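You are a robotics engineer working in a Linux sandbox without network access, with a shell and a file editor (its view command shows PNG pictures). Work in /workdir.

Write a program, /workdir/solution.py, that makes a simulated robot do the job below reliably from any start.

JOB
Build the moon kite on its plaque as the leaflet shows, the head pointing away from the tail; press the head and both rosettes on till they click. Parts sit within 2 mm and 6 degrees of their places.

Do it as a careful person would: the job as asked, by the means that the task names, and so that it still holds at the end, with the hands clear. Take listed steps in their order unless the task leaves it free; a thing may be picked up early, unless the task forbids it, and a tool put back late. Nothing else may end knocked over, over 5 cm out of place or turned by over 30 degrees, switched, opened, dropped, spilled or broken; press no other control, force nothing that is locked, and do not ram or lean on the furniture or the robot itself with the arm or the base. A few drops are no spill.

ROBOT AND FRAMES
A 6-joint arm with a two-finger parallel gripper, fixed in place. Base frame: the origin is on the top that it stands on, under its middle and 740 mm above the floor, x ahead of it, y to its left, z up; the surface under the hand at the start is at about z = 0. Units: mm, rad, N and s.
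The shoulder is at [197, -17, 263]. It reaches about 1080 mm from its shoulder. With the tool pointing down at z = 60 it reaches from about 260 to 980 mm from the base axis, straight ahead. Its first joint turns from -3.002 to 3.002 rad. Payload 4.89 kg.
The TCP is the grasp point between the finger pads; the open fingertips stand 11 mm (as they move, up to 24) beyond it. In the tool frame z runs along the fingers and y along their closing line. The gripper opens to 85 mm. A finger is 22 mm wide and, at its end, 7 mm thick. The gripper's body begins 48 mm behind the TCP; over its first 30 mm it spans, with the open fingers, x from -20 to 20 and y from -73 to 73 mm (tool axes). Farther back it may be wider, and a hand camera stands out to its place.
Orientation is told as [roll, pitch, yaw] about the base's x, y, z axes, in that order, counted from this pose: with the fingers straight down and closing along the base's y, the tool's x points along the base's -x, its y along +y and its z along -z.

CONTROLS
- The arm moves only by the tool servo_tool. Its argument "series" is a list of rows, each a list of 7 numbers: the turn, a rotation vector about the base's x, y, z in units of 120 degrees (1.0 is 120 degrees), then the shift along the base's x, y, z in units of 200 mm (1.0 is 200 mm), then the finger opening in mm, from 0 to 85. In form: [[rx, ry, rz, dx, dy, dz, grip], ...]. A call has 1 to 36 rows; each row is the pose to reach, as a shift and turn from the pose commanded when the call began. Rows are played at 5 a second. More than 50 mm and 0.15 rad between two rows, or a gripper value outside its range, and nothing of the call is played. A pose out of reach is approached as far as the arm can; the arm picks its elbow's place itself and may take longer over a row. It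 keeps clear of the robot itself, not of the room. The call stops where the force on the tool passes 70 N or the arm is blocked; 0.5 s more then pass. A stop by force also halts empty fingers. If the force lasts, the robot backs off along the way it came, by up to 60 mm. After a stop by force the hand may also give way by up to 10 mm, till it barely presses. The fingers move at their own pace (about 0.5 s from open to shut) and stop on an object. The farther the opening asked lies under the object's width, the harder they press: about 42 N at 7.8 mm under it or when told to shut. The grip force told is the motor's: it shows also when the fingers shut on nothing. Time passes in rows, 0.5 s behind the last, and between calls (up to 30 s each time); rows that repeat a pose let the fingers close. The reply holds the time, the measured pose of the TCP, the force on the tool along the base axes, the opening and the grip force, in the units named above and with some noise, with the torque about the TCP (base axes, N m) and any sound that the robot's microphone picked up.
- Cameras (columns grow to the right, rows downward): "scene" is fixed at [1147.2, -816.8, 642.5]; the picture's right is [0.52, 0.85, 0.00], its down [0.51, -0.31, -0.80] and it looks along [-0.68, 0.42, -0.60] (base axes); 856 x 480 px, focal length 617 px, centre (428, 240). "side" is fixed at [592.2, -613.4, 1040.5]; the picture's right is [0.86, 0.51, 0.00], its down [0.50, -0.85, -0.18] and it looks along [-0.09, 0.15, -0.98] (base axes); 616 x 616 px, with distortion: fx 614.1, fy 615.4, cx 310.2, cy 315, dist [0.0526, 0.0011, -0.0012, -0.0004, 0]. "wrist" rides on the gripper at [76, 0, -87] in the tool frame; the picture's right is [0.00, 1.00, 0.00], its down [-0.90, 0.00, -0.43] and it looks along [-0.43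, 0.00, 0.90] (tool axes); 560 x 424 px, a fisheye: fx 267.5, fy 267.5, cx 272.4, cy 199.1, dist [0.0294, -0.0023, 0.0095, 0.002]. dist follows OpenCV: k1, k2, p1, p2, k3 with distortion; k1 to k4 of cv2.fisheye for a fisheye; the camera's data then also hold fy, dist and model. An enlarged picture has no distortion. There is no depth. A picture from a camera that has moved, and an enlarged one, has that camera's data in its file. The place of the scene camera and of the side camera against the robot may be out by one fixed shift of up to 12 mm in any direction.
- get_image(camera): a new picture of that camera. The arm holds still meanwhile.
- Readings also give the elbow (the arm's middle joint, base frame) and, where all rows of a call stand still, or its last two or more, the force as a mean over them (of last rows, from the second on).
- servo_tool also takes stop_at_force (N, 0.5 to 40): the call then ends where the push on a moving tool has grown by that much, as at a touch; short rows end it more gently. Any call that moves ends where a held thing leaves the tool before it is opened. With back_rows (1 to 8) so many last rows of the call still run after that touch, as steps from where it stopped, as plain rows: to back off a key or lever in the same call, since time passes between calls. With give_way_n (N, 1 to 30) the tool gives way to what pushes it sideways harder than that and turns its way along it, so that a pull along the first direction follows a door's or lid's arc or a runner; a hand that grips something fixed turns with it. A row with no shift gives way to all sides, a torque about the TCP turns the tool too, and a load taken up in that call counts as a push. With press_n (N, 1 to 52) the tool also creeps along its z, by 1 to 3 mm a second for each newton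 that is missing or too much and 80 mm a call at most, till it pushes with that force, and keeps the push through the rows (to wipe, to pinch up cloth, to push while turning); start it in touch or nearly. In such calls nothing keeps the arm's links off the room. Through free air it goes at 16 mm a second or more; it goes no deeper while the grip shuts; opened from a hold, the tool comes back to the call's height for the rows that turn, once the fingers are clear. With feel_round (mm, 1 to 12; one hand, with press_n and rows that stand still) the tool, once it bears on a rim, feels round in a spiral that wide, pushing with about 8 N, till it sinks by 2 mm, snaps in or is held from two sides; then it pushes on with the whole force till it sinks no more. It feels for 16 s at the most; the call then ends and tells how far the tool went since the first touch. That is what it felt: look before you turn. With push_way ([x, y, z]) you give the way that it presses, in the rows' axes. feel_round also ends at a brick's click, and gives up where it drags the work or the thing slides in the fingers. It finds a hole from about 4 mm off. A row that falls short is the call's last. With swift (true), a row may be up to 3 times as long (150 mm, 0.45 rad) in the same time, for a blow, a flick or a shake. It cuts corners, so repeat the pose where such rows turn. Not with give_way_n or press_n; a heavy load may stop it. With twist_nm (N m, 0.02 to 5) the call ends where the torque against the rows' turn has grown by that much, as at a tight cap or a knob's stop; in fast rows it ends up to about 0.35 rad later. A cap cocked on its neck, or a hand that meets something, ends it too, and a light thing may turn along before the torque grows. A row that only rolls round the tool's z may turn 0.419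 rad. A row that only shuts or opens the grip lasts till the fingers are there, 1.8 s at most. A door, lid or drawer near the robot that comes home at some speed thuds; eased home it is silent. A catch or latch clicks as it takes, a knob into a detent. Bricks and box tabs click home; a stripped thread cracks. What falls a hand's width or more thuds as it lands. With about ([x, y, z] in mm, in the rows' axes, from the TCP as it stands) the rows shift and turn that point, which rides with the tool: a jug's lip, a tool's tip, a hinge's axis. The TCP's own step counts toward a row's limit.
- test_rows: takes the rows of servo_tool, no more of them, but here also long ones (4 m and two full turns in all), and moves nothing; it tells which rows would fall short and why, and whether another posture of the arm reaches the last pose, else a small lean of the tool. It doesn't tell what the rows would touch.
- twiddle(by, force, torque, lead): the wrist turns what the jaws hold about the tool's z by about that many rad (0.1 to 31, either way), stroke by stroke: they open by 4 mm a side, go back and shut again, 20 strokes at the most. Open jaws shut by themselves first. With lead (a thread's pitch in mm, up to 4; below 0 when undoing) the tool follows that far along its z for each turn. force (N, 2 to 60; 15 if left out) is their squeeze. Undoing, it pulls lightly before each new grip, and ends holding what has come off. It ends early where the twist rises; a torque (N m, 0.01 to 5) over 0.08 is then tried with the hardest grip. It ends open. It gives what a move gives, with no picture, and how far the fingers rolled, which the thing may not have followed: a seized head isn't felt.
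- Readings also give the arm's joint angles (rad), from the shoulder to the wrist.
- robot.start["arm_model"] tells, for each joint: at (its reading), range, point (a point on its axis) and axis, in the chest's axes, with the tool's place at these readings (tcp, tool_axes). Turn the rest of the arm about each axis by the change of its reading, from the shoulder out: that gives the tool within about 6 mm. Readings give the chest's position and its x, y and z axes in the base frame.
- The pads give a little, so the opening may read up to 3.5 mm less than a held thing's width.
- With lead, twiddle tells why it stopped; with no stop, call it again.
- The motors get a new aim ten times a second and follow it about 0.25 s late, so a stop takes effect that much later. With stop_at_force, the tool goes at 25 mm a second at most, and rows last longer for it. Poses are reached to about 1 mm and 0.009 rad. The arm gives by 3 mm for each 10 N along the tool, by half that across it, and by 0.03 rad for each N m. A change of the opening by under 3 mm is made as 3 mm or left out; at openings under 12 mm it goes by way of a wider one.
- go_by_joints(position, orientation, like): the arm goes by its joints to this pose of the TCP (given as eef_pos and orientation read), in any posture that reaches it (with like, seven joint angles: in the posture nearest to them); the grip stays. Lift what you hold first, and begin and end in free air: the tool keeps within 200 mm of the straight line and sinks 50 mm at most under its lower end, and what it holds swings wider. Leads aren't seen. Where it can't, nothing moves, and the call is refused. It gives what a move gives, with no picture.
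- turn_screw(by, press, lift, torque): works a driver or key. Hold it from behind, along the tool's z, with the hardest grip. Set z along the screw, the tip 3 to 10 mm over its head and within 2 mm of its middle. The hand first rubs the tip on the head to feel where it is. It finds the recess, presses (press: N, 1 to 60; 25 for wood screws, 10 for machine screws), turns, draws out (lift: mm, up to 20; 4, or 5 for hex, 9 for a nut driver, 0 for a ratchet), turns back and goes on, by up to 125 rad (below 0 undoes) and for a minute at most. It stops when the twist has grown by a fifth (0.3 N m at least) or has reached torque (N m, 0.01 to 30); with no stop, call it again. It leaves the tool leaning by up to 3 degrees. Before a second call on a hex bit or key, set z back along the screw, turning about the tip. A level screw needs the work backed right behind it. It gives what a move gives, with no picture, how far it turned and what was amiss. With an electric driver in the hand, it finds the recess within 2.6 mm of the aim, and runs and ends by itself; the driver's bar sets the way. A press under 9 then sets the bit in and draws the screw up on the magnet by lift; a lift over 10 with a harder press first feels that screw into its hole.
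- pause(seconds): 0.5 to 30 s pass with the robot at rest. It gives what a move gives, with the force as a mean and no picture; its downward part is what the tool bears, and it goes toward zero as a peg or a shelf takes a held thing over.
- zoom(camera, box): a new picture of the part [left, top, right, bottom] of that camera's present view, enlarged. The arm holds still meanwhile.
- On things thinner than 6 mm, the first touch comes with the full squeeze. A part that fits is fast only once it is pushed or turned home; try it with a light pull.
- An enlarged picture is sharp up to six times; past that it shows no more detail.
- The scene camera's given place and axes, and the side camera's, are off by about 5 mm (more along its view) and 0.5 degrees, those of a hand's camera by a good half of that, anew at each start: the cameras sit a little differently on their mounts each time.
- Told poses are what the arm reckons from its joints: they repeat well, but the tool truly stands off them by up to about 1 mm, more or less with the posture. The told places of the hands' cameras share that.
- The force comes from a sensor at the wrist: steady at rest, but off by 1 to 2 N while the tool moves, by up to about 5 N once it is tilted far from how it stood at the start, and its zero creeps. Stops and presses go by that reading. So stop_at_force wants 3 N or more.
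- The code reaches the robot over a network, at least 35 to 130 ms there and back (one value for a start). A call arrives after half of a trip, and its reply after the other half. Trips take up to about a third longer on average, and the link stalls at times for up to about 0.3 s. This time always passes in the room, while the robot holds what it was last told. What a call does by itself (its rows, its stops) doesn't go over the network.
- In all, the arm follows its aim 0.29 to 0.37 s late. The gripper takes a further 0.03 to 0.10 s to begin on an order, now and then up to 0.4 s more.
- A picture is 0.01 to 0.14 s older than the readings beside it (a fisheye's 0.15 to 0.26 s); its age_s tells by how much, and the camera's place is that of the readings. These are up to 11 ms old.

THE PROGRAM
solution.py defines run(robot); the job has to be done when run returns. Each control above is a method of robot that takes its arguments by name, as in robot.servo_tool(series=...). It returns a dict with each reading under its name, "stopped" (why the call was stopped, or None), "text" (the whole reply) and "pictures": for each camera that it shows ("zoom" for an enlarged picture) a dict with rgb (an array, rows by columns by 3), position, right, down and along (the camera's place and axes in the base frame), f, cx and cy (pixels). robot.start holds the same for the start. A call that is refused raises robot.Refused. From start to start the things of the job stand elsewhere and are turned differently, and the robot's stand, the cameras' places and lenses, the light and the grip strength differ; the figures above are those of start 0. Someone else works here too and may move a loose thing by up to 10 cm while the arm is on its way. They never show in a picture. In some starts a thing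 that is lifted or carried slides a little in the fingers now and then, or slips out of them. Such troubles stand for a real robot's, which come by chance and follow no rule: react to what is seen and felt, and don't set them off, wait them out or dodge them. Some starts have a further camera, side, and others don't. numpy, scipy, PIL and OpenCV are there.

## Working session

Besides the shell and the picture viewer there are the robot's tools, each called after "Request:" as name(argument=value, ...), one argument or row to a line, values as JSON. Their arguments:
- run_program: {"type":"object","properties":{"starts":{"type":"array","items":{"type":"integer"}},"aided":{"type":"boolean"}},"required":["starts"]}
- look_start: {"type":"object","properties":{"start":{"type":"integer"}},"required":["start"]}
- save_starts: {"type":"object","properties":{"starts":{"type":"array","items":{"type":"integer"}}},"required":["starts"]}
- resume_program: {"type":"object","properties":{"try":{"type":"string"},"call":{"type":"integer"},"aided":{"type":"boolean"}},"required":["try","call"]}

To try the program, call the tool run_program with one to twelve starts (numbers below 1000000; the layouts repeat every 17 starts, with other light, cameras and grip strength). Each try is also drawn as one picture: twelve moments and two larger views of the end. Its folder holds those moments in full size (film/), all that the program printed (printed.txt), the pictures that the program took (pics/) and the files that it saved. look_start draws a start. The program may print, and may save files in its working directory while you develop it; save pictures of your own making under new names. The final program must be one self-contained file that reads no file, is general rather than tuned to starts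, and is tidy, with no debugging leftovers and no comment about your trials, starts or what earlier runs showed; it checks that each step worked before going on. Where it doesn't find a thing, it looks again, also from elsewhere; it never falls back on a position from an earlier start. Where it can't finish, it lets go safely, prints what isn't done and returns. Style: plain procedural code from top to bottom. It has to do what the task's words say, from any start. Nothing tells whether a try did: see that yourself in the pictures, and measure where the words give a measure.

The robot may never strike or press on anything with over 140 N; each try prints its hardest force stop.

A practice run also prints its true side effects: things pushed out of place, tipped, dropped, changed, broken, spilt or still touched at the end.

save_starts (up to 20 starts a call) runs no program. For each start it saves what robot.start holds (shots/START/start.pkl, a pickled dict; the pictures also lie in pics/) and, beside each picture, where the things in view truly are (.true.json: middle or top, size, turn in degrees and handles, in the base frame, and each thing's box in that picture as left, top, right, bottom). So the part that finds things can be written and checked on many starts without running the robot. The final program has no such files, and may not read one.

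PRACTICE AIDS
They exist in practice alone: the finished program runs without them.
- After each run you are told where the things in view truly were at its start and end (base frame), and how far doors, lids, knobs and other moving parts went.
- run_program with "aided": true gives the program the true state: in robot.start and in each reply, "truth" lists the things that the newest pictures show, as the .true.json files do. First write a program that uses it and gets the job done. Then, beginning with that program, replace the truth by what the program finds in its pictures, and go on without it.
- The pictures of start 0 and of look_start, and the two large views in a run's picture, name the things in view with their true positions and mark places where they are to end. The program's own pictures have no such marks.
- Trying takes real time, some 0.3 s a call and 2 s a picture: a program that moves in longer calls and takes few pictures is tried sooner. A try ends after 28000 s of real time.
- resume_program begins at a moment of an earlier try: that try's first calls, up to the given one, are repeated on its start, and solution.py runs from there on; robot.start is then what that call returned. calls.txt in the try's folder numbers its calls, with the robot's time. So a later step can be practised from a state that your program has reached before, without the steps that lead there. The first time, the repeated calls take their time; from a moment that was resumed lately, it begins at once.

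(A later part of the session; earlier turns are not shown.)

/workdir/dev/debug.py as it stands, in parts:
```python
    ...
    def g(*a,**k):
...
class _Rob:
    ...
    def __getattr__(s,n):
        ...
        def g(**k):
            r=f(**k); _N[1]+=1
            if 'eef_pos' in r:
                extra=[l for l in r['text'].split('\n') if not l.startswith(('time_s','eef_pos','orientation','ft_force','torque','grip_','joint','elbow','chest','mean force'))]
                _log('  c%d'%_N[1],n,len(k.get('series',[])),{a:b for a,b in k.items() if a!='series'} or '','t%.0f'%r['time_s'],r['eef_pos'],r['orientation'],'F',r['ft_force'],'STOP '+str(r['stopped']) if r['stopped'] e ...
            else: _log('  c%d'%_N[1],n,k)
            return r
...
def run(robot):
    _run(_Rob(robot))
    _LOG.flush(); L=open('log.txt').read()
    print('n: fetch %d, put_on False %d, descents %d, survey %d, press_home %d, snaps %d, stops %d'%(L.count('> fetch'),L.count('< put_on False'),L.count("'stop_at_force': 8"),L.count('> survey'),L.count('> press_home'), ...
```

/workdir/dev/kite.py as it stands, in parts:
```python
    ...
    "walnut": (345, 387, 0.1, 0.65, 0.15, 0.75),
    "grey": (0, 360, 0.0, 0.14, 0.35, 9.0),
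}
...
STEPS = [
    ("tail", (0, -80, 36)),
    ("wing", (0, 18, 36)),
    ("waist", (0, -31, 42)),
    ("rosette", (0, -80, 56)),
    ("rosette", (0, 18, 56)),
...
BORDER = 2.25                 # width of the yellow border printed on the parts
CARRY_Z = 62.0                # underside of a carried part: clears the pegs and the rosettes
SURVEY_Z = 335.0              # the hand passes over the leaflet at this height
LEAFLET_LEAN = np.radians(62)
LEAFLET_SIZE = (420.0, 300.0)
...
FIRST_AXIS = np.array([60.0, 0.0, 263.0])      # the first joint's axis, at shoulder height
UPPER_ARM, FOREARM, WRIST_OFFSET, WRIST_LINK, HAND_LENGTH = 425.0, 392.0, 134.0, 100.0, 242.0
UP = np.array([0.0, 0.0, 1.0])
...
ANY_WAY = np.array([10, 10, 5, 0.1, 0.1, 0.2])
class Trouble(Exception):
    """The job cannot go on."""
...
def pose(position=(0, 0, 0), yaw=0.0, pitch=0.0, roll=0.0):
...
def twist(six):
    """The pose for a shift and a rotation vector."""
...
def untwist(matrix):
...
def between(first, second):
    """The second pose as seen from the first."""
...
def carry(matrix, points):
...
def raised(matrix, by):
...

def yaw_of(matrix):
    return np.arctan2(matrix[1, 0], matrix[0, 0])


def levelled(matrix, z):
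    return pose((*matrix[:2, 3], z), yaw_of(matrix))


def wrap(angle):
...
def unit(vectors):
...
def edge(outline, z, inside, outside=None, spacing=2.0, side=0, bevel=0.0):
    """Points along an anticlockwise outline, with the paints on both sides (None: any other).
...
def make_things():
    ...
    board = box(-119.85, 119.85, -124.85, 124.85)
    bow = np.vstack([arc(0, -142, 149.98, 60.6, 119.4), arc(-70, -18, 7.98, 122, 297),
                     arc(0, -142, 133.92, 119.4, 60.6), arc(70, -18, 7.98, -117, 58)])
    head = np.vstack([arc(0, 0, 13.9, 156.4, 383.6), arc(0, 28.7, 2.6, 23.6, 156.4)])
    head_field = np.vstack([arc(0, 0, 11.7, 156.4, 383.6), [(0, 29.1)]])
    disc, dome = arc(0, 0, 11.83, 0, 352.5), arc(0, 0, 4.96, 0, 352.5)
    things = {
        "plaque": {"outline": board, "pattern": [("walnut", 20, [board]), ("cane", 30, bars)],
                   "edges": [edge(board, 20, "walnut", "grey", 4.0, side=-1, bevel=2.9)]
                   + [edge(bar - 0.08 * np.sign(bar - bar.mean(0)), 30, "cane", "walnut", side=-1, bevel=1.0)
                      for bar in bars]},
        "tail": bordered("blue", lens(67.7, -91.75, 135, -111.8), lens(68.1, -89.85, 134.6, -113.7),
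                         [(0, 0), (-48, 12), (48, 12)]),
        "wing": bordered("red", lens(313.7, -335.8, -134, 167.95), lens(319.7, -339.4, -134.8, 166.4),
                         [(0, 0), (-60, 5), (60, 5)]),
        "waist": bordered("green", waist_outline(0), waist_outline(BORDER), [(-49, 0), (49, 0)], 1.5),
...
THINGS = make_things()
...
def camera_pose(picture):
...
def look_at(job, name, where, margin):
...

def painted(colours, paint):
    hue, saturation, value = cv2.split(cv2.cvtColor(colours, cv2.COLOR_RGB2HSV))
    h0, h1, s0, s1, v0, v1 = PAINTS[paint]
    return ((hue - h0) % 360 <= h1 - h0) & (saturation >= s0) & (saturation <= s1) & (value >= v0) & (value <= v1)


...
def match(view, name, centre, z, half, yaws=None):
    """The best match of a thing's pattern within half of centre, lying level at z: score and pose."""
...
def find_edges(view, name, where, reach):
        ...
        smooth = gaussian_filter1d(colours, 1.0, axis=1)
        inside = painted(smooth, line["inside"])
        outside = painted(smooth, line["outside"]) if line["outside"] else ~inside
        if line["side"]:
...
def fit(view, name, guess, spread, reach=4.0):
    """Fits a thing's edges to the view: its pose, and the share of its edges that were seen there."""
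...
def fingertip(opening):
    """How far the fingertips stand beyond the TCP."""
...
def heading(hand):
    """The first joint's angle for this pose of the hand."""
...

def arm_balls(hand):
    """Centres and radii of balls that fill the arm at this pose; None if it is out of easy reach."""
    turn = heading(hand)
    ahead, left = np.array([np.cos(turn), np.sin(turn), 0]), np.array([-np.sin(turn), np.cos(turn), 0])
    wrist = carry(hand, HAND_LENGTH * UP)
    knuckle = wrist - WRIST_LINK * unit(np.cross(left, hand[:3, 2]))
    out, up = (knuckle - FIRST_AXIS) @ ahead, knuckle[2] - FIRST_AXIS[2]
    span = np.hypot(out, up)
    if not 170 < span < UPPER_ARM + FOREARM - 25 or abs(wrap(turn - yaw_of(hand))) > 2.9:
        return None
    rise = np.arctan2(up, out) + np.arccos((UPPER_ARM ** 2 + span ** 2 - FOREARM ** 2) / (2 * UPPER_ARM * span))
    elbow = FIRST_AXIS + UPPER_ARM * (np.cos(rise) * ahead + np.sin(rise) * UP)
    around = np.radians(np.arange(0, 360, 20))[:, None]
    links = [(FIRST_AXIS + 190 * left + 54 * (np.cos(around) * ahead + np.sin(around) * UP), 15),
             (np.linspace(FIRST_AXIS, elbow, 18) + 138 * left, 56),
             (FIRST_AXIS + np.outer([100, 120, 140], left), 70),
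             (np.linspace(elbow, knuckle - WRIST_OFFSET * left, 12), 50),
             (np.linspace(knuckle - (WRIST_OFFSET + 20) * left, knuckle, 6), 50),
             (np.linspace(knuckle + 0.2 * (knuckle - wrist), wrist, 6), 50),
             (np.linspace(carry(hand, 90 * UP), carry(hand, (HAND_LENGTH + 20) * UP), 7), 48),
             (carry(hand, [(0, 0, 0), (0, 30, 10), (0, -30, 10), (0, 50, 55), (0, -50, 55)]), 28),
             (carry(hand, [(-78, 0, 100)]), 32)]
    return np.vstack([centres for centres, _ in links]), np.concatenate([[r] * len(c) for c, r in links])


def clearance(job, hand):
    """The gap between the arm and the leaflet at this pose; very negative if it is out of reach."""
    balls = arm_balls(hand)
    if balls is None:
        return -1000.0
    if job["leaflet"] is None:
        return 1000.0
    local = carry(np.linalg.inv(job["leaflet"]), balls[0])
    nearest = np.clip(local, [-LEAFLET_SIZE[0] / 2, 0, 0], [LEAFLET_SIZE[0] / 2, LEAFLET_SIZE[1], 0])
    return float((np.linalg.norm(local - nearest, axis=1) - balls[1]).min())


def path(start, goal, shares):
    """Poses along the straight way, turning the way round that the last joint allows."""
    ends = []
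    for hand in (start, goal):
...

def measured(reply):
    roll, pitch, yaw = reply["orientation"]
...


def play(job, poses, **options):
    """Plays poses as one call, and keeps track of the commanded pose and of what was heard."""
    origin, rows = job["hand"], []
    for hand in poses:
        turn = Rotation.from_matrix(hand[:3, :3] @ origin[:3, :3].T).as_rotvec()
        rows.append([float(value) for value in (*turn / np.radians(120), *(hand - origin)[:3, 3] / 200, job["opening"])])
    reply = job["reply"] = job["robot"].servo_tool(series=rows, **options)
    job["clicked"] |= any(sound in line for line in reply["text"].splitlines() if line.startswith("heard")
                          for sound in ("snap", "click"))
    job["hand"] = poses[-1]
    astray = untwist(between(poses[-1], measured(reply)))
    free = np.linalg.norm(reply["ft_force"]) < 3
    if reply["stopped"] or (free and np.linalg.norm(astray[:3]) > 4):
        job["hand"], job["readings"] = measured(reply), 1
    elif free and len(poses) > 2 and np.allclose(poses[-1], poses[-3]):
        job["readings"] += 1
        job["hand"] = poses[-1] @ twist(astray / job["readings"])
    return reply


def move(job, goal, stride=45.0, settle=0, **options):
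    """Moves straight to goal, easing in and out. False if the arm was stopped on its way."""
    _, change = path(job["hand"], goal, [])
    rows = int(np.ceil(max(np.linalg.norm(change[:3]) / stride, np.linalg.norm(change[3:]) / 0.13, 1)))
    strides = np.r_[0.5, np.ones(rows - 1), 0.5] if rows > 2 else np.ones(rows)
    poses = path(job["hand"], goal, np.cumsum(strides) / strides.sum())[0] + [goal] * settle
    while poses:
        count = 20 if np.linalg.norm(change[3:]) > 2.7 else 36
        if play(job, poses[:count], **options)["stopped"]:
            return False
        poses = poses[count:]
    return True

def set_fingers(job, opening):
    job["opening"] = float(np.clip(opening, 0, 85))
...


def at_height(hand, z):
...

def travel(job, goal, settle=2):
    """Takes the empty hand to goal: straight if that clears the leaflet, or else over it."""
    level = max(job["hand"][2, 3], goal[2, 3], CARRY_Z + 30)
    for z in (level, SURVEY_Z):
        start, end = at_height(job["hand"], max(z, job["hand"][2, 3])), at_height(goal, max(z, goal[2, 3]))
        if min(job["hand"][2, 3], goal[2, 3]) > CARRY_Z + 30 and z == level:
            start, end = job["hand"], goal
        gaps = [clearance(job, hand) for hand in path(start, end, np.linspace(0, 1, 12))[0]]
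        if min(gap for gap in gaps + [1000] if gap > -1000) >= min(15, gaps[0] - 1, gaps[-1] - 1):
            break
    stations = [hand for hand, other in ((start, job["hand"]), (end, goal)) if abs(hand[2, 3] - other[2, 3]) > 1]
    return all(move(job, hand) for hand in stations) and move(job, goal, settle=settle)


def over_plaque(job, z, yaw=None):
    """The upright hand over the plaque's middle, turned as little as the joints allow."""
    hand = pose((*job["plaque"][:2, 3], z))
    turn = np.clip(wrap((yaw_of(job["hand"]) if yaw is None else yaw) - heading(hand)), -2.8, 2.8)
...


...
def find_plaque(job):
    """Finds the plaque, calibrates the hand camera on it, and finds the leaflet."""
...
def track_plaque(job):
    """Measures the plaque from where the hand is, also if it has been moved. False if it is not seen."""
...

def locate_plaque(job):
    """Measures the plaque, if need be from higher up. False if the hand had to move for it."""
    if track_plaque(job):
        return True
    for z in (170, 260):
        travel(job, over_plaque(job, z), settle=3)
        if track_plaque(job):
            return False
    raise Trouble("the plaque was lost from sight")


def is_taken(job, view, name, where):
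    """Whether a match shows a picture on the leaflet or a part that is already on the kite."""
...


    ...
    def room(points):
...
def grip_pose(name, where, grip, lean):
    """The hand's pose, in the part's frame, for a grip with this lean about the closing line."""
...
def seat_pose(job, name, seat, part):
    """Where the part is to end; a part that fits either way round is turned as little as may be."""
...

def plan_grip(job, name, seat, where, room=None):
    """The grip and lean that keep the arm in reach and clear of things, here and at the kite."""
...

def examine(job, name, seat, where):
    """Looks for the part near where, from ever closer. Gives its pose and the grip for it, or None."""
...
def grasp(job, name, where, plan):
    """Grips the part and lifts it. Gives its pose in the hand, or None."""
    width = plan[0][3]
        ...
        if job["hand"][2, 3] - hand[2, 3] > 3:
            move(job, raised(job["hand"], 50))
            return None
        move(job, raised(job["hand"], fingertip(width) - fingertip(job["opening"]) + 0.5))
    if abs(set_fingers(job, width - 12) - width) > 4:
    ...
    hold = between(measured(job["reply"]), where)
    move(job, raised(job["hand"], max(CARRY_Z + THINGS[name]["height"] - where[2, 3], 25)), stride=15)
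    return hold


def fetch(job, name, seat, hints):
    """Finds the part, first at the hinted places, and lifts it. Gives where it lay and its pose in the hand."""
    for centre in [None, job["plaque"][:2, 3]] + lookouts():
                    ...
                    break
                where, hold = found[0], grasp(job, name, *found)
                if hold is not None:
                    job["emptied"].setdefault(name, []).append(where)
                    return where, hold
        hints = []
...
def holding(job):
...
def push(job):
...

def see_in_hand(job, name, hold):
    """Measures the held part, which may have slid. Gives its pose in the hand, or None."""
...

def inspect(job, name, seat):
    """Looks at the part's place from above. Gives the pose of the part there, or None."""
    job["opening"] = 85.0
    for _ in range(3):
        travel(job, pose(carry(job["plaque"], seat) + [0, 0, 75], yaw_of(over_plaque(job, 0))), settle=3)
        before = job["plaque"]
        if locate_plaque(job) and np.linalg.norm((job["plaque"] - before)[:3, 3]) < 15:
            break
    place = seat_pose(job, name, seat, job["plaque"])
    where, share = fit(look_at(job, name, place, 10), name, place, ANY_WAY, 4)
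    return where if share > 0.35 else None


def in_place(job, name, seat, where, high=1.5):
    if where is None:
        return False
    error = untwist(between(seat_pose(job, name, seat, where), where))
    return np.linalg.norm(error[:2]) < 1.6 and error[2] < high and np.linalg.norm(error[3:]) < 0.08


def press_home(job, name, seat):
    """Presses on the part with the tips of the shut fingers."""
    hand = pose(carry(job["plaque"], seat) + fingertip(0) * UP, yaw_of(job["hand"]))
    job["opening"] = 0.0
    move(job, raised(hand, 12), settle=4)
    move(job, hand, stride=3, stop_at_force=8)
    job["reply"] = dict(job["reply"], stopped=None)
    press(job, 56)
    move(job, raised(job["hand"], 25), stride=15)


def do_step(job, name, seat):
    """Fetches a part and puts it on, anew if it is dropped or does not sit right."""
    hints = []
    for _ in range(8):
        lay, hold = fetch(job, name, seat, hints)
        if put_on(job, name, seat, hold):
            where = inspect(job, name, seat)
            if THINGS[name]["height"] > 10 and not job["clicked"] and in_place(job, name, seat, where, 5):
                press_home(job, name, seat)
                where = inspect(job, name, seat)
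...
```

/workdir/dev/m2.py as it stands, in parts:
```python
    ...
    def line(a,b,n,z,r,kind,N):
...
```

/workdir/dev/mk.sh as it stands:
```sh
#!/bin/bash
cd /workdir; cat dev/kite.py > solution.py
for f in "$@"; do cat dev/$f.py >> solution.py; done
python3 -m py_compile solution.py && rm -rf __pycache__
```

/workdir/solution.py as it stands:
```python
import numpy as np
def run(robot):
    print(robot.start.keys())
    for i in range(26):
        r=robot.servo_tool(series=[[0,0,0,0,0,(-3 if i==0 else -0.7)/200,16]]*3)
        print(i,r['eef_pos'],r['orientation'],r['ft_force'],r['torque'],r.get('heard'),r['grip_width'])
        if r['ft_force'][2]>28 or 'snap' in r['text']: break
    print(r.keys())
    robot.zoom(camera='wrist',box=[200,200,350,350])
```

```bash
cd /workdir
python3 - <<'EOF'
s=open('dev/kite.py').read()
def rep(a,b):
    global s
    assert s.count(a)>=1,a
    s=s.replace(a,b)
def block(a,b,new):
    global s
    i=s.index(a); j=s.index(b,i) if b else len(s)
    s=s[:i]+new+s[j:]
rep('''def levelled(matrix, z):''','''def tilt_of(matrix):
    """The rotation vector that tips the vertical to the pose's z axis."""
    axis = np.cross(UP, matrix[:3, 2])
    return unit(axis) * np.arctan2(np.linalg.norm(axis), matrix[2, 2])


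def levelled(matrix, z):''')
block('def yaw_of','def tilt_of','''def yaw_of(matrix):
    """The turn about the vertical that is left when the tilt is taken out."""
    return np.arctan2(matrix[1, 0] - matrix[0, 1], matrix[0, 0] + matrix[1, 1])


''')
rep('''def painted(colours, paint):
''','''def painted(colours, paint, shade=1.0):
''')
rep("(value >= v0) & (value <= v1)","(value >= v0 * shade) & (value <= v1)")
rep('''inside = painted(smooth, line["inside"])
        outside = painted(smooth, line["outside"]) if''','''inside = painted(smooth, line["inside"], 0.55)
        outside = painted(smooth, line["outside"], 0.55) if''')
rep('"grey": (0, 360, 0.0, 0.14, 0.35, 9.0)','"grey": (0, 360, 0.0, 0.14, 0.5, 9.0)')
rep('''"edges": [edge(board, 20, "walnut", "grey", 4.0, side=-1, bevel=2.9)]''','''"edges": [edge(board, 20, "walnut", "grey", 4.0, side=-1, bevel=2.9),
                             edge(board, 5.8, "walnut", "grey", 4.0, side=1, bevel=2.9)]''')
block('def arm_balls','def measured','''def arm_balls(hand):
    """Centres and radii of balls that fill the arm at this pose, and how far it is from its limits."""
    turn = heading(hand)
    ahead, left = np.array([np.cos(turn), np.sin(turn), 0]), np.array([-np.sin(turn), np.cos(turn), 0])
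    wrist = carry(hand, HAND_LENGTH * UP)
    knuckle = wrist - WRIST_LINK * unit(np.cross(left, hand[:3, 2]))
    out, up = (knuckle - FIRST_AXIS) @ ahead, knuckle[2] - FIRST_AXIS[2]
    span = np.hypot(out, up)
    slack = min(span - 150, UPPER_ARM + FOREARM - 8 - span, 200 * (3.0 - abs(wrap(turn - yaw_of(hand)))))
    bend = np.arccos(np.clip((UPPER_ARM ** 2 + span ** 2 - FOREARM ** 2) / (2 * UPPER_ARM * span), -1, 1))
    rise = np.arctan2(up, out) + bend
    elbow = FIRST_AXIS + UPPER_ARM * (np.cos(rise) * ahead + np.sin(rise) * UP)
    around = np.radians(np.arange(0, 360, 20))[:, None]
    links = [(FIRST_AXIS + 190 * left + 54 * (np.cos(around) * ahead + np.sin(around) * UP), 15),
             (np.linspace(FIRST_AXIS, elbow, 18) + 138 * left, 56),
             (FIRST_AXIS + np.outer([100, 120, 140], left), 70),
             (np.linspace(elbow, knuckle - WRIST_OFFSET * left, 12), 50),
             (np.linspace(knuckle - (WRIST_OFFSET + 20) * left, knuckle, 6), 50),
             (np.linspace(knuckle + 0.2 * (knuckle - wrist), wrist, 6), 50),
             (np.linspace(carry(hand, 90 * UP), carry(hand, (HAND_LENGTH + 20) * UP), 7), 48),
             (carry(hand, [(0, 0, 0), (0, 30, 10), (0, -30, 10), (0, 50, 55), (0, -50, 55)]), 28),
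             (carry(hand, [(-78, 0, 100)]), 32)]
    return np.vstack([centres for centres, _ in links]), np.concatenate([[r] * len(c) for c, r in links]), slack


def clearance(job, hand):
    """How far the arm at this pose is from the leaflet and from its own limits."""
    centres, radii, slack = arm_balls(hand)
    if job["leaflet"] is None:
        return slack
    local = carry(np.linalg.inv(job["leaflet"]), centres)
    nearest = np.clip(local, [-LEAFLET_SIZE[0] / 2, 0, 0], [LEAFLET_SIZE[0] / 2, LEAFLET_SIZE[1], 0])
    return min(slack, (np.linalg.norm(local - nearest, axis=1) - radii).min())


def path(start, goal, hold, stride):
    """Poses along which what the hand holds goes straight, turning the way that the last joint allows."""
    hold = np.eye(4) if hold is None else hold
    first, last = (np.r_[frame[:3, 3], tilt_of(frame), yaw_of(frame)] for frame in (start @ hold, goal @ hold))
    turn = np.diff([heading(hand) + wrap(yaw_of(hand) - heading(hand)) for hand in (start, goal)])[0]
    change = last - first
    change[6] = turn + wrap(change[6] - turn)
    rows = int(np.ceil(max(np.linalg.norm(change[:3]) / stride, np.linalg.norm(change[3:]) / 0.12, 1)))
    strides = np.r_[0.5, np.ones(rows - 1), 0.5] if rows > 2 else np.ones(rows)
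    way = first + np.outer(np.cumsum(strides) / strides.sum(), change)
    return [twist(values[:6]) @ pose(yaw=values[6]) @ np.linalg.inv(hold) for values in way]


def route_clearance(job, stations, hold):
    hands = [hand for start, goal in zip(stations, stations[1:]) for hand in path(start, goal, hold, 40)]
    return min(clearance(job, hand) for hand in hands)


''')
block('def play','def set_fingers','''def play(job, poses, **options):
    """Plays poses as one call, and keeps track of the commanded pose and of what was heard."""
    origin, rows = job["hand"], []
    for hand in poses:
        turn = Rotation.from_matrix(hand[:3, :3] @ origin[:3, :3].T).as_rotvec()
        rows.append([float(value) for value in (*turn / np.radians(120), *(hand - origin)[:3, 3] / 200, job["opening"])])
    reply = job["reply"] = job["robot"].servo_tool(series=rows, **options)
    job["clicked"] |= any(sound in str(reply.get("heard")) for sound in ("snap", "click"))
    job["hand"] = poses[-1]
    astray = untwist(between(poses[-1], measured(reply)))
    free = np.linalg.norm(reply["ft_force"]) < 3
    if reply["stopped"] or (free and np.linalg.norm(astray[:3]) > 4):
        job["hand"], job["readings"] = measured(reply), 1
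    elif free and len(poses) > 2 and np.allclose(poses[-1], poses[-3]):
        job["readings"] += 1
        job["hand"] = poses[-1] @ twist(astray / job["readings"])
    return reply


def move(job, goal, stride=45.0, settle=0, **options):
    """Moves straight to goal, easing in and out. False if the arm was stopped on its way."""
    poses = path(job["hand"], goal, job["hold"], stride) + [goal] * settle
    while poses:
        count = 36 if len(poses) <= 22 + settle else 20
        if play(job, poses[:count], **options)["stopped"]:
            return False
        poses = poses[count:]
    return True


''')
block('def travel','def over_plaque','''def travel(job, goal, settle=2):
    """Takes the hand to goal: straight if that is clear, or else by way of the plaque or over the leaflet."""
    start, low = job["hand"], CARRY_Z + 30
    first, last = (at_height(hand, max(hand[2, 3], low)) for hand in (start, goal))
    routes = [[first, last]]
    if job["plaque"] is not None:
        routes.append([first] + [over_plaque(job, max(low, hand[2, 3]), yaw_of(hand)) for hand in (first, last)] + [last])
    routes.append([first] + [at_height(hand, max(hand[2, 3], SURVEY_Z)) for hand in (first, last)] + [last])
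    enough = min(15, clearance(job, first) - 1, clearance(job, last) - 1)
    route = max(routes, key=lambda stations: min(enough, route_clearance(job, stations, job["hold"])))
    for station in route:
        if not any(np.allclose(station, other, atol=0.01) for other in (job["hand"], goal)) and not move(job, station):
            return False
    return move(job, goal, settle=settle)


''')
block('def plan_grip','def examine','''def carry_route(job, name, part, place):
    """Poses that take a part over a place, high enough to pass the pegs; wide turns are made over the plaque."""
    z = CARRY_Z + THINGS[name]["height"]
    stations = [at_height(part, max(z, part[2, 3])), at_height(place, z)]
    if abs(wrap(yaw_of(place) - yaw_of(part))) > 0.5:
        stations[1:1] = [pose((*job["plaque"][:2, 3], z), yaw_of(each)) for each in (part, place)]
    return stations


def plan_grip(job, name, seat, where, room=None):
    """The grip and lean that keep the arm in reach and clear of things, from here to the kite; or None."""
    height = THINGS[name]["height"]
    leans = np.radians([0, -8, 8, -15, 15] + ([-22, 22, -30, 30] if height > 10 else []))
    plans = []
    for grip in THINGS[name]["grips"]:
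        for lean in leans:
            hand = where @ grip_pose(name, where, grip, lean)
            cost = 40 * abs(lean) + 2 * abs(wrap(yaw_of(hand) - heading(hand) - 0.3)) + 12 * (name == "head" and grip[3] > 30)
            if room is not None:
                x, y = np.meshgrid(np.linspace(-11, 11, 7), grip[3] / 2 + np.array([1, 6, 11, 15]))
                tips = np.c_[np.tile(x.ravel(), 2), np.r_[y.ravel(), -y.ravel()], np.full(2 * x.size, -fingertip(grip[3]))]
                gaps = room(carry(hand, tips))
                cost += 2 * max(0, 8 - gaps.min()) + 100 * (gaps < 1).mean()
            plans.append((cost, grip, lean, hand))
    place = seat_pose(job, name, seat, where)
    best = (np.inf, None)
    for cost, grip, lean, hand in sorted(plans, key=lambda plan: plan[0]):
        gap = min(clearance(job, hand), clearance(job, raised(hand, 70))) if cost < best[0] else -1
        if gap > 2 and cost + 2 * max(0, 18 - gap) < best[0]:
            hold = between(hand, where)
            stations = [each @ np.linalg.inv(hold) for each in carry_route(job, name, where, place) + [place]]
            gap = min(gap, route_clearance(job, stations, hold))
            if gap > 2:
                best = min(best, (cost + 2 * max(0, 18 - gap), (grip, lean)), key=lambda item: item[0])
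    return best[1]


''')
rep('''    """Grips the part and lifts it. Gives its pose in the hand, or None."""''','''    """Grips the part and lifts it. False if the fingers missed it."""''')
rep('''            move(job, raised(job["hand"], 50))
            return None''','''            move(job, raised(job["hand"], 50))
            return False''')
rep('''        move(job, raised(job["hand"], 50))
        return None
    hold = between(measured(job["reply"]), where)''','''        move(job, raised(job["hand"], 50))
        return False
    job["hold"] = between(measured(job["reply"]), where)''')
rep('''stride=15)
    return hold
''','''stride=15)
    return True
''')
rep('''lifts it. Gives where it lay and its pose in the hand."""''','''lifts it. Gives where it lay."""''')
rep('''                where, hold = found[0], grasp(job, name, *found)
                if hold is not None:
                    job["emptied"].setdefault(name, []).append(where)
                    return where, hold''','''                where, plan = found
                if grasp(job, name, where, plan):
                    job["emptied"].setdefault(name, []).append(where)
                    return where''')
block('def see_in_hand','def inspect','''def held(job):
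    return job["hand"] @ job["hold"]


def hand_for(job, part):
    """The hand's pose that brings the held part to this pose."""
    return part @ np.linalg.inv(job["hold"])


def see_in_hand(job, name):
    """Measures the held part, which may have slid. False if it is not seen."""
    view, hold = look_at(job, name, held(job), 8), job["hold"]
    where, share = fit(view, name, view["hand"] @ hold, ANY_WAY, 3)
    for tilt in (0, 0.15, -0.15, 0.3, -0.3):
        if share > 0.5:
            break
        guess = view["hand"] @ pose(hold[:3, 3], pitch=tilt) @ pose(-hold[:3, 3]) @ hold
        yaws = yaw_of(guess) + np.radians([0] if name == "rosette" else np.arange(-30, 31, 2))
        level = match(view, name, guess[:2, 3], guess[2, 3], 20, yaws)[1]
        guess = level @ between(levelled(guess, guess[2, 3]), guess)
        where, share = max((where, share), fit(view, name, guess, ANY_WAY, 6), key=lambda item: item[1])
    if share > 0.35:
        job["hold"] = between(view["hand"], where)
    return share > 0.35


def off_seat(job, name, seat, part=None):
    """The shift and turn of a part, or of the held one, from its place."""
    part = measured(job["reply"]) @ job["hold"] if part is None else part
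    return untwist(between(seat_pose(job, name, seat, part), part))


def carry_to(job, name, place):
    """Carries the held part over a place. False if it slipped out."""
    for station in carry_route(job, name, held(job), place):
        if holding(job) and not np.allclose(station, held(job), atol=0.02):
            move(job, hand_for(job, station), stride=25)
    return holding(job)


def line_up(job, name, seat):
    """Brings the held part just over its pegs. False if that failed."""
    hover = (49.0 if name in ("bow", "head") else 55.0) + THINGS[name]["height"] - seat[2]
    located = False
    for _ in range(6):
        error = off_seat(job, name, seat)
        if np.linalg.norm(error[:2]) > 8 or abs(error[5]) > 0.1:
            if not carry_to(job, name, seat_pose(job, name, seat, held(job))):
                return False
        move(job, hand_for(job, raised(seat_pose(job, name, seat, held(job)), hover)), stride=10, settle=3)
        if not holding(job):
            return False
        if not track_plaque(job) and not located:
            locate_plaque(job)
            located = True
            continue
        if not see_in_hand(job, name):
            return False
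        error = off_seat(job, name, seat)
        if np.linalg.norm(error[:2]) < 2 and np.linalg.norm(error[3:]) < 0.04:
            return True
    return False


def let_go(job):
    job["hold"] = None
    set_fingers(job, job["reply"]["grip_width"] + 12)
    move(job, raised(job["hand"], 30), stride=15)


def set_down(job, name, place):
    """Lays the held part down where it was taken from."""
    if carry_to(job, name, place):
        move(job, hand_for(job, place), stride=5, stop_at_force=4)
    let_go(job)


def press(job, limit, floor):
    """Pushes down ever harder till a click, the force's limit or the hand's lowest height; then eases off."""
    for _ in range(14):
        if job["clicked"] or push(job) > limit - 2 or job["reply"]["eef_pos"][2] < floor:
            break
        if not move(job, raised(job["hand"], -np.clip(0.3 * (limit - push(job)), 0.8, 2.5)), stride=1.3, settle=2):
            break
    move(job, at_height(job["hand"], job["reply"]["eef_pos"][2]), stride=4, settle=1)


def put_on(job, name, seat):
    """Lets the held part down on its pegs and lets go; one that clicks is pressed. False if that failed."""
    clicks = THINGS[name]["height"] > 10
    for nudge in [(0, 0), (0, 0), (0.8, 0), (-0.8, 0), (0, 0.8), (0, -0.8)]:
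        if not line_up(job, name, seat):
            return False
        goal = pose((*nudge, 0)) @ hand_for(job, seat_pose(job, name, seat, held(job)))
        start = at_height(goal, job["hand"][2, 3])
        move(job, start, settle=1)
        job["clicked"] = False
        move(job, raised(goal, -0.5), stride=2.5, settle=2, stop_at_force=8)
        if not holding(job) or not see_in_hand(job, name):
            return False
        error = off_seat(job, name, seat)
        if np.linalg.norm(error[:2]) < 2 and np.linalg.norm(error[3:]) < 0.1:
            if name == "head" and abs(error[5]) > 0.02 and not job["clicked"]:
                move(job, hand_for(job, held(job) @ pose(yaw=-error[5])), settle=2)
            if clicks:
                press(job, 28, job["reply"]["eef_pos"][2] - error[2] - 1.5)
                if not job["clicked"] and see_in_hand(job, name):
                    error = off_seat(job, name, seat)
            if job["clicked"] or error[2] < (7 if clicks else 4.5):
                let_go(job)
                return True
        move(job, start, stride=5)
    return False


''')
block('def locate_plaque','def is_taken','''def locate_plaque(job):
    """Measures the plaque from well above it."""
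    for z in (170, 260):
        travel(job, over_plaque(job, z), settle=3)
        if track_plaque(job):
            return
    raise Trouble("the plaque was lost from sight")


''')
block('def inspect',None,'''def inspect(job, name, seat):
    """Looks at the part's place from above. Gives the pose of the part there, or None."""
    job["opening"] = 85.0
    for again in (False, True):
        before = job["plaque"]
        travel(job, pose(carry(before, seat) + 75 * UP, yaw_of(over_plaque(job, 0))), settle=3)
        if not track_plaque(job) and not again:
            locate_plaque(job)
        elif np.linalg.norm((job["plaque"] - before)[:3, 3]) < 15:
            break
    place = seat_pose(job, name, seat, job["plaque"])
    where, share = fit(look_at(job, name, place, 10), name, place, ANY_WAY, 4)
    return where if share > 0.35 else None


def in_place(job, name, seat, where, high=1.5):
    if where is None:
        return False
    error = off_seat(job, name, seat, where)
    return np.linalg.norm(error[:2]) < 1.6 and error[2] < high and np.linalg.norm(error[3:]) < 0.08


def press_home(job, seat):
    """Presses on the part with the tips of the shut fingers."""
    hand = pose(carry(job["plaque"], seat) + fingertip(0) * UP, yaw_of(job["hand"]))
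    job["opening"] = 0.0
    move(job, raised(hand, 16), settle=4)
    move(job, hand, stride=3, stop_at_force=8)
    press(job, 56, hand[2, 3] - 3)
    move(job, raised(job["hand"], 25), stride=15)


def do_step(job, name, seat):
    """Fetches a part and puts it on, anew if it is dropped or does not sit right."""
    hints = []
    for _ in range(TRIES):
        lay = fetch(job, name, seat, hints)
        if put_on(job, name, seat):
            where = inspect(job, name, seat)
            if THINGS[name]["height"] > 10 and not job["clicked"] and in_place(job, name, seat, where, 8):
                press_home(job, seat)
                where = inspect(job, name, seat)
            if in_place(job, name, seat, where):
                return
            hints = [seat_pose(job, name, seat, job["plaque"]) if where is None else where]
        elif holding(job):
            set_down(job, name, lay)
            hints = [lay]
        else:
            hints = [levelled(held(job), min(held(job)[2, 3], 30))]
            job["hold"] = None
    raise Trouble(f"the {name} did not go on")


def run(robot):
    hand = measured(robot.start)
    job = {"robot": robot, "reply": robot.start, "hand": hand, "readings": 5, "opening": 85.0, "hold": None,
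           "mount": between(hand, camera_pose(robot.start["pictures"]["wrist"])), "mount_error": np.eye(4),
           "fixed_cameras": [camera for camera in robot.start["pictures"] if camera != "wrist"], "white": {},
           "plaque": None, "leaflet": None, "survey": [], "done": [], "emptied": {}, "clicked": False}
    try:
        find_plaque(job)
        for name, seat in STEPS:
            do_step(job, name, seat)
            job["done"].append((name, seat))
        print("The kite is built.")
    except (Trouble, robot.Refused) as trouble:
        print("Not done:", trouble)
    if job["plaque"] is not None:
        travel(job, over_plaque(job, 200))
''')
rep('''CARRY_Z = 62.0''','''TRIES = 3                     # times that a part is taken up before it is given up
CARRY_Z = 62.0''')
open('dev/kite.py','w').write(s)
d=open('dev/debug.py').read()
d=d.replace("'elbow','chest','mean force')","'elbow','chest','mean force','stopped in')").replace("""'STOP '+str(r['stopped']) if""","""'STOP '+str(r['stopped'])[:70] if""")
d=d.replace("stops %d'%(","stops %d, leant %d'%(").replace("L.count('STOP'))","L.count('STOP'),L.count('leant'))")
open('dev/debug.py','w').write(d)
EOF
cat > dev/t5.py <<'EOF'
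import sys,re; sys.path.insert(0,'dev')
from kite import *
job=dict(leaflet=pose((461.32,-168.42,0),np.radians(1.15),roll=LEAFLET_LEAN))
for l in open('runs/007_start3/log.txt'):
    m=re.match(r'\s+c(\d+) servo_tool.*? t\d+ \[(.*?)\] \[(.*?)\]',l)
    if m and (164<int(m[1])<200 or 'leant' in l):
        h=measured(dict(eef_pos=eval(m[2]),orientation=eval(m[3]))); c,r,sl=arm_balls(h)
        loc=carry(np.linalg.inv(job['leaflet']),c); g=np.linalg.norm(loc-np.clip(loc,[-210,0,0],[210,300,0]),axis=1)-r
        print(m[1],m[2],m[3],'slack %.0f gap %.0f ball %d'%(sl,g.min(),g.argmin()),re.findall(r'leant on something, up to \d+',l))
EOF
python3 dev/t5.py; python3 dev/t4.py;  python3 dev/t2.py | head -4
```

```text
166 741.4, -386.4, 104.5 -0.002, 0.199, -0.611 slack 80 gap 45 ball 24 []
167 914.6, -367.2, 99.0 0.003, 0.385, 1.773 slack 33 gap 39 ball 27 []
168 914.6, -367.3, 99.1 0.003, 0.387, 1.773 slack 34 gap 39 ball 27 []
170 920.9, -366.4, 114.1 -0.021, 0.274, 1.372 slack -5 gap -2 ball 30 ['leant on something, up to 66']
171 922.9, -367.2, 124.7 -0.039, 0.272, 1.344 slack -5 gap -2 ball 30 ['leant on something, up to 90']
173 923.7, -367.8, 134.5 -0.049, 0.27, 1.328 slack -6 gap -2 ball 30 ['leant on something, up to 76']
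174 925.3, -368.6, 144.5 -0.067, 0.27, 1.309 slack -6 gap 2 ball 29 ['leant on something, up to 73']
175 924.3, -367.6, 182.7 -0.077, 0.271, 1.307 slack -8 gap 1 ball 29 ['leant on something, up to 60']
176 922.2, -365.8, 179.9 -0.08, 0.253, 1.253 slack -8 gap 1 ball 29 ['leant on something, up to 53']
178 919.0, -365.7, 179.4 -0.087, 0.23, 1.169 slack -8 gap -5 ball 30 ['leant on something, up to 52']
179 917.1, -364.5, 176.3 -0.091, 0.209, 1.106 slack -8 gap 2 ball 29 ['leant on something, up to 48']
180 915.7, -364.2, 172.4 -0.093, 0.189, 1.044 slack -8 gap 0 ball 29 ['leant on something, up to 50']
182 913.7, -364.4, 165.2 -0.096, 0.15, 0.925 slack -8 gap -1 ball 29 ['leant on something, up to 58']
183 913.7, -363.3, 161.2 -0.098, 0.127, 0.841 slack -8 gap -4 ball 29 ['leant on something, up to 71']
184 911.6, -362.3, 185.6 -0.105, 0.126, 0.843 slack -8 gap 2 ball 29 ['leant on something, up to 33']
185 922.4, -368.0, 96.3 0.002, -0.387, -0.855 slack 56 gap 43 ball 26 ['leant on something, up to 20']
187 922.7, -367.0, 58.4 0.0, -0.38, -0.855 slack 55 gap 35 ball 26 []
190 922.7, -367.2, 334.7 0.0, -0.38, -0.855 slack 11 gap 61 ball 24 []
191 558.1, -322.7, 334.6 0.003, 0.003, -2.103 slack 238 gap 84 ball 37 []
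193 557.7, -323.1, 334.9 0.0, -0.003, -0.103 slack 238 gap 84 ball 37 []
195 557.6, -323.0, 335.1 -0.002, 0.0, 1.698 slack 100 gap 84 ball 37 []
199 904.5, -455.3, 96.9 0.0, -0.52, -0.138 slack 62 gap 18 ball 25 []
[ 543.93 -359.75    0.07] 5.802847817357976 0.21575984990619138
[ 1.03  0.62 -1.58 -0.15  0.16  0.29]
tail z 24.1 [ 273.35 -329.3 ] 0.02(225/241) -0.01(194/248) 0.09(21/21) 0.05(21/21) 0.02(21/21)
tail z 24.2 [ 273.59 -329.27] 0.01(228/241) 0.02(144/248) 0.08(21/21) -0.03(21/21) -0.02(21/21)
tail z 23.7 [ 273.69 -329.53] -0.03(228/241) -0.05(207/248) 0.09(21/21) -0.03(21/21) -0.05(21/21)
```

```bash
cd /workdir && sed -i 's/if gap > 2 and cost/if gap > 5 and cost/; s/            if gap > 2:/            if gap > 5:/' dev/kite.py && dev/mk.sh debug
```

```text
(no output)
```

Request:
run_program(
  starts=[0,3,4,5],
)

```text
start 0: the program ran to its end; ended at 240 s after 184 calls; force stops 0; side effects: none; picture: runs/009_start0/film.png
truly, at the start (base frame, mm): kite plaque middle [543.0, -360.0, 26.0], turned 6.0 degrees; crescent tail middle [272.0, -309.0, 21.0], turned 3.0 degrees; kite wing middle [280.0, -416.0, 21.0], turned -2.0 degrees; humming bow middle [790.0, -437.0, 21.0], turned 2.0 degrees; waist piece middle [790.0, -367.0, 21.0], turned 92.0 degrees; rosette middle [712.0, -383.0, 7.0], turned 16.0 degrees; rosette middle [648.0, -530.0, 7.0], turned 32.0 degrees; kite head middle [810.0, -262.0, 7.0], turned 44.0 degrees
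truly, at the end (base frame, mm): kite plaque middle [543.0, -360.0, 26.0], turned 6.0 degrees; crescent tail middle [549.0, -418.0, 33.0], turned 6.0 degrees; kite wing middle [541.0, -336.0, 33.0], turned 6.0 degrees; humming bow middle [536.0, -285.0, 33.0], turned 6.0 degrees; waist piece middle [546.0, -391.0, 39.0], turned 6.0 degrees; rosette middle [541.0, -342.0, 49.0], turned 16.0 degrees; rosette middle [551.0, -440.0, 49.0], turned 32.0 degrees; kite head middle [534.0, -268.0, 43.0], turned 6.0 degrees; leaflet middle [567.0, -49.0, 133.0], turned -5.0 degrees
The kite is built.
n: fetch 7, put_on False 0, descents 7, survey 1, press_home 0, snaps 3, stops 1, leant 0 {' snap'}

start 3: the program ran to its end; ended at 285 s after 188 calls; force stops 0; side effects: none; picture: runs/009_start3/film.png
truly, at the start (base frame, mm): kite plaque middle [560.0, -323.0, 26.0], turned -179.0 degrees; crescent tail middle [280.0, -258.0, 21.0], turned 8.0 degrees; kite wing middle [280.0, -366.0, 21.0], turned -2.0 degrees; humming bow middle [790.0, -387.0, 21.0], turned 2.0 degrees; waist piece middle [790.0, -305.0, 21.0], turned 92.0 degrees; rosette middle [776.0, -493.0, 7.0], turned -88.0 degrees; rosette middle [748.0, -118.0, 7.0], turned -67.0 degrees; kite head middle [927.0, -371.0, 7.0], turned 131.0 degrees; leaflet middle [463.0, -73.0, 133.0], turned 1.0 degrees
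truly, at the end (base frame, mm): kite plaque middle [560.0, -323.0, 26.0], turned -179.0 degrees; crescent tail middle [559.0, -264.0, 33.0], turned -179.0 degrees; kite wing middle [559.0, -347.0, 33.0], turned -180.0 degrees; humming bow middle [560.0, -398.0, 33.0], turned -180.0 degrees; waist piece middle [560.0, -292.0, 39.0], turned -180.0 degrees; rosette middle [559.0, -243.0, 49.0], turned -88.0 degrees; rosette middle [560.0, -341.0, 49.0], turned -69.0 degrees; kite head middle [561.0, -416.0, 43.0], turned -179.0 degrees; leaflet middle [463.0, -73.0, 133.0], turned 1.0 degrees
The kite is built.
n: fetch 7, put_on False 0, descents 7, survey 1, press_home 0, snaps 3, stops 1, leant 0 {' snap'}

start 4: the program ran to its end; ended at 268 s after 196 calls; force stops 0; side effects: none; picture: runs/009_start4/film.png
truly, at the start (base frame, mm): kite plaque middle [483.0, -335.0, 26.0], turned -1.0 degrees; crescent tail middle [228.0, -288.0, 21.0], turned 2.0 degrees; kite wing middle [230.0, -416.0, 21.0], turned -2.0 degrees; humming bow middle [740.0, -437.0, 21.0], turned 2.0 degrees; waist piece middle [740.0, -367.0, 21.0], turned 92.0 degrees; rosette middle [650.0, -366.0, 7.0], turned 7.0 degrees; rosette middle [700.0, -521.0, 7.0], turned 9.0 degrees; kite head middle [587.0, -530.0, 7.0], turned 11.0 degrees; leaflet middle [564.0, -64.0, 133.0], turned -6.0 degrees
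truly, at the end (base frame, mm): kite plaque middle [483.0, -335.0, 26.0], turned -1.0 degrees; crescent tail middle [482.0, -394.0, 33.0], turned -1.0 degrees; kite wing middle [483.0, -311.0, 33.0], turned -1.0 degrees; humming bow middle [484.0, -260.0, 33.0], turned -1.0 degrees; waist piece middle [483.0, -365.0, 39.0], turned 179.0 degrees; rosette middle [482.0, -415.0, 49.0], turned 7.0 degrees; rosette middle [483.0, -317.0, 49.0], turned 9.0 degrees; kite head middle [484.0, -242.0, 43.0], turned 0.0 degrees; leaflet middle [564.0, -64.0, 133.0], turned -6.0 degrees
The kite is built.
n: fetch 7, put_on False 0, descents 8, survey 1, press_home 1, snaps 3, stops 2, leant 0 {' snap'}

start 5: the program ran to its end; ended at 392 s after 288 calls; force stops 0; side effects: none; picture: runs/009_start5/film.png
truly, at the start (base frame, mm): kite plaque middle [501.0, -319.0, 26.0], turned -175.0 degrees; crescent tail middle [224.0, -238.0, 21.0], turned 6.0 degrees; kite wing middle [230.0, -366.0, 21.0], turned -2.0 degrees; humming bow middle [740.0, -387.0, 21.0], turned 2.0 degrees; waist piece middle [740.0, -317.0, 21.0], turned 92.0 degrees; rosette middle [664.0, -230.0, 7.0], turned 44.0 degrees; rosette middle [668.0, -315.0, 7.0], turned 157.0 degrees; kite head middle [808.0, -112.0, 7.0], turned 4.0 degrees; leaflet middle [514.0, 18.0, 133.0], turned -3.0 degrees
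truly, at the end (base frame, mm): kite plaque middle [500.0, -319.0, 26.0], turned -175.0 degrees; crescent tail middle [494.0, -261.0, 33.0], turned -175.0 degrees; kite wing middle [502.0, -342.0, 33.0], turned -175.0 degrees; humming bow middle [740.0, -387.0, 21.0], turned 2.0 degrees; waist piece middle [497.0, -287.0, 39.0], turned 5.0 degrees; rosette middle [492.0, -239.0, 49.0], turned 45.0 degrees; rosette middle [480.0, -340.0, 48.0], turned 109.0 degrees; kite head middle [808.0, -112.0, 7.0], turned 4.0 degrees; leaflet middle [514.0, 18.0, 133.0], turned -3.0 degrees
Not done: the rosette was not found, or could not be gripped
n: fetch 8, put_on False 2, descents 10, survey 6, press_home 0, snaps 1, stops 6, leant 0 {' snap'}
```

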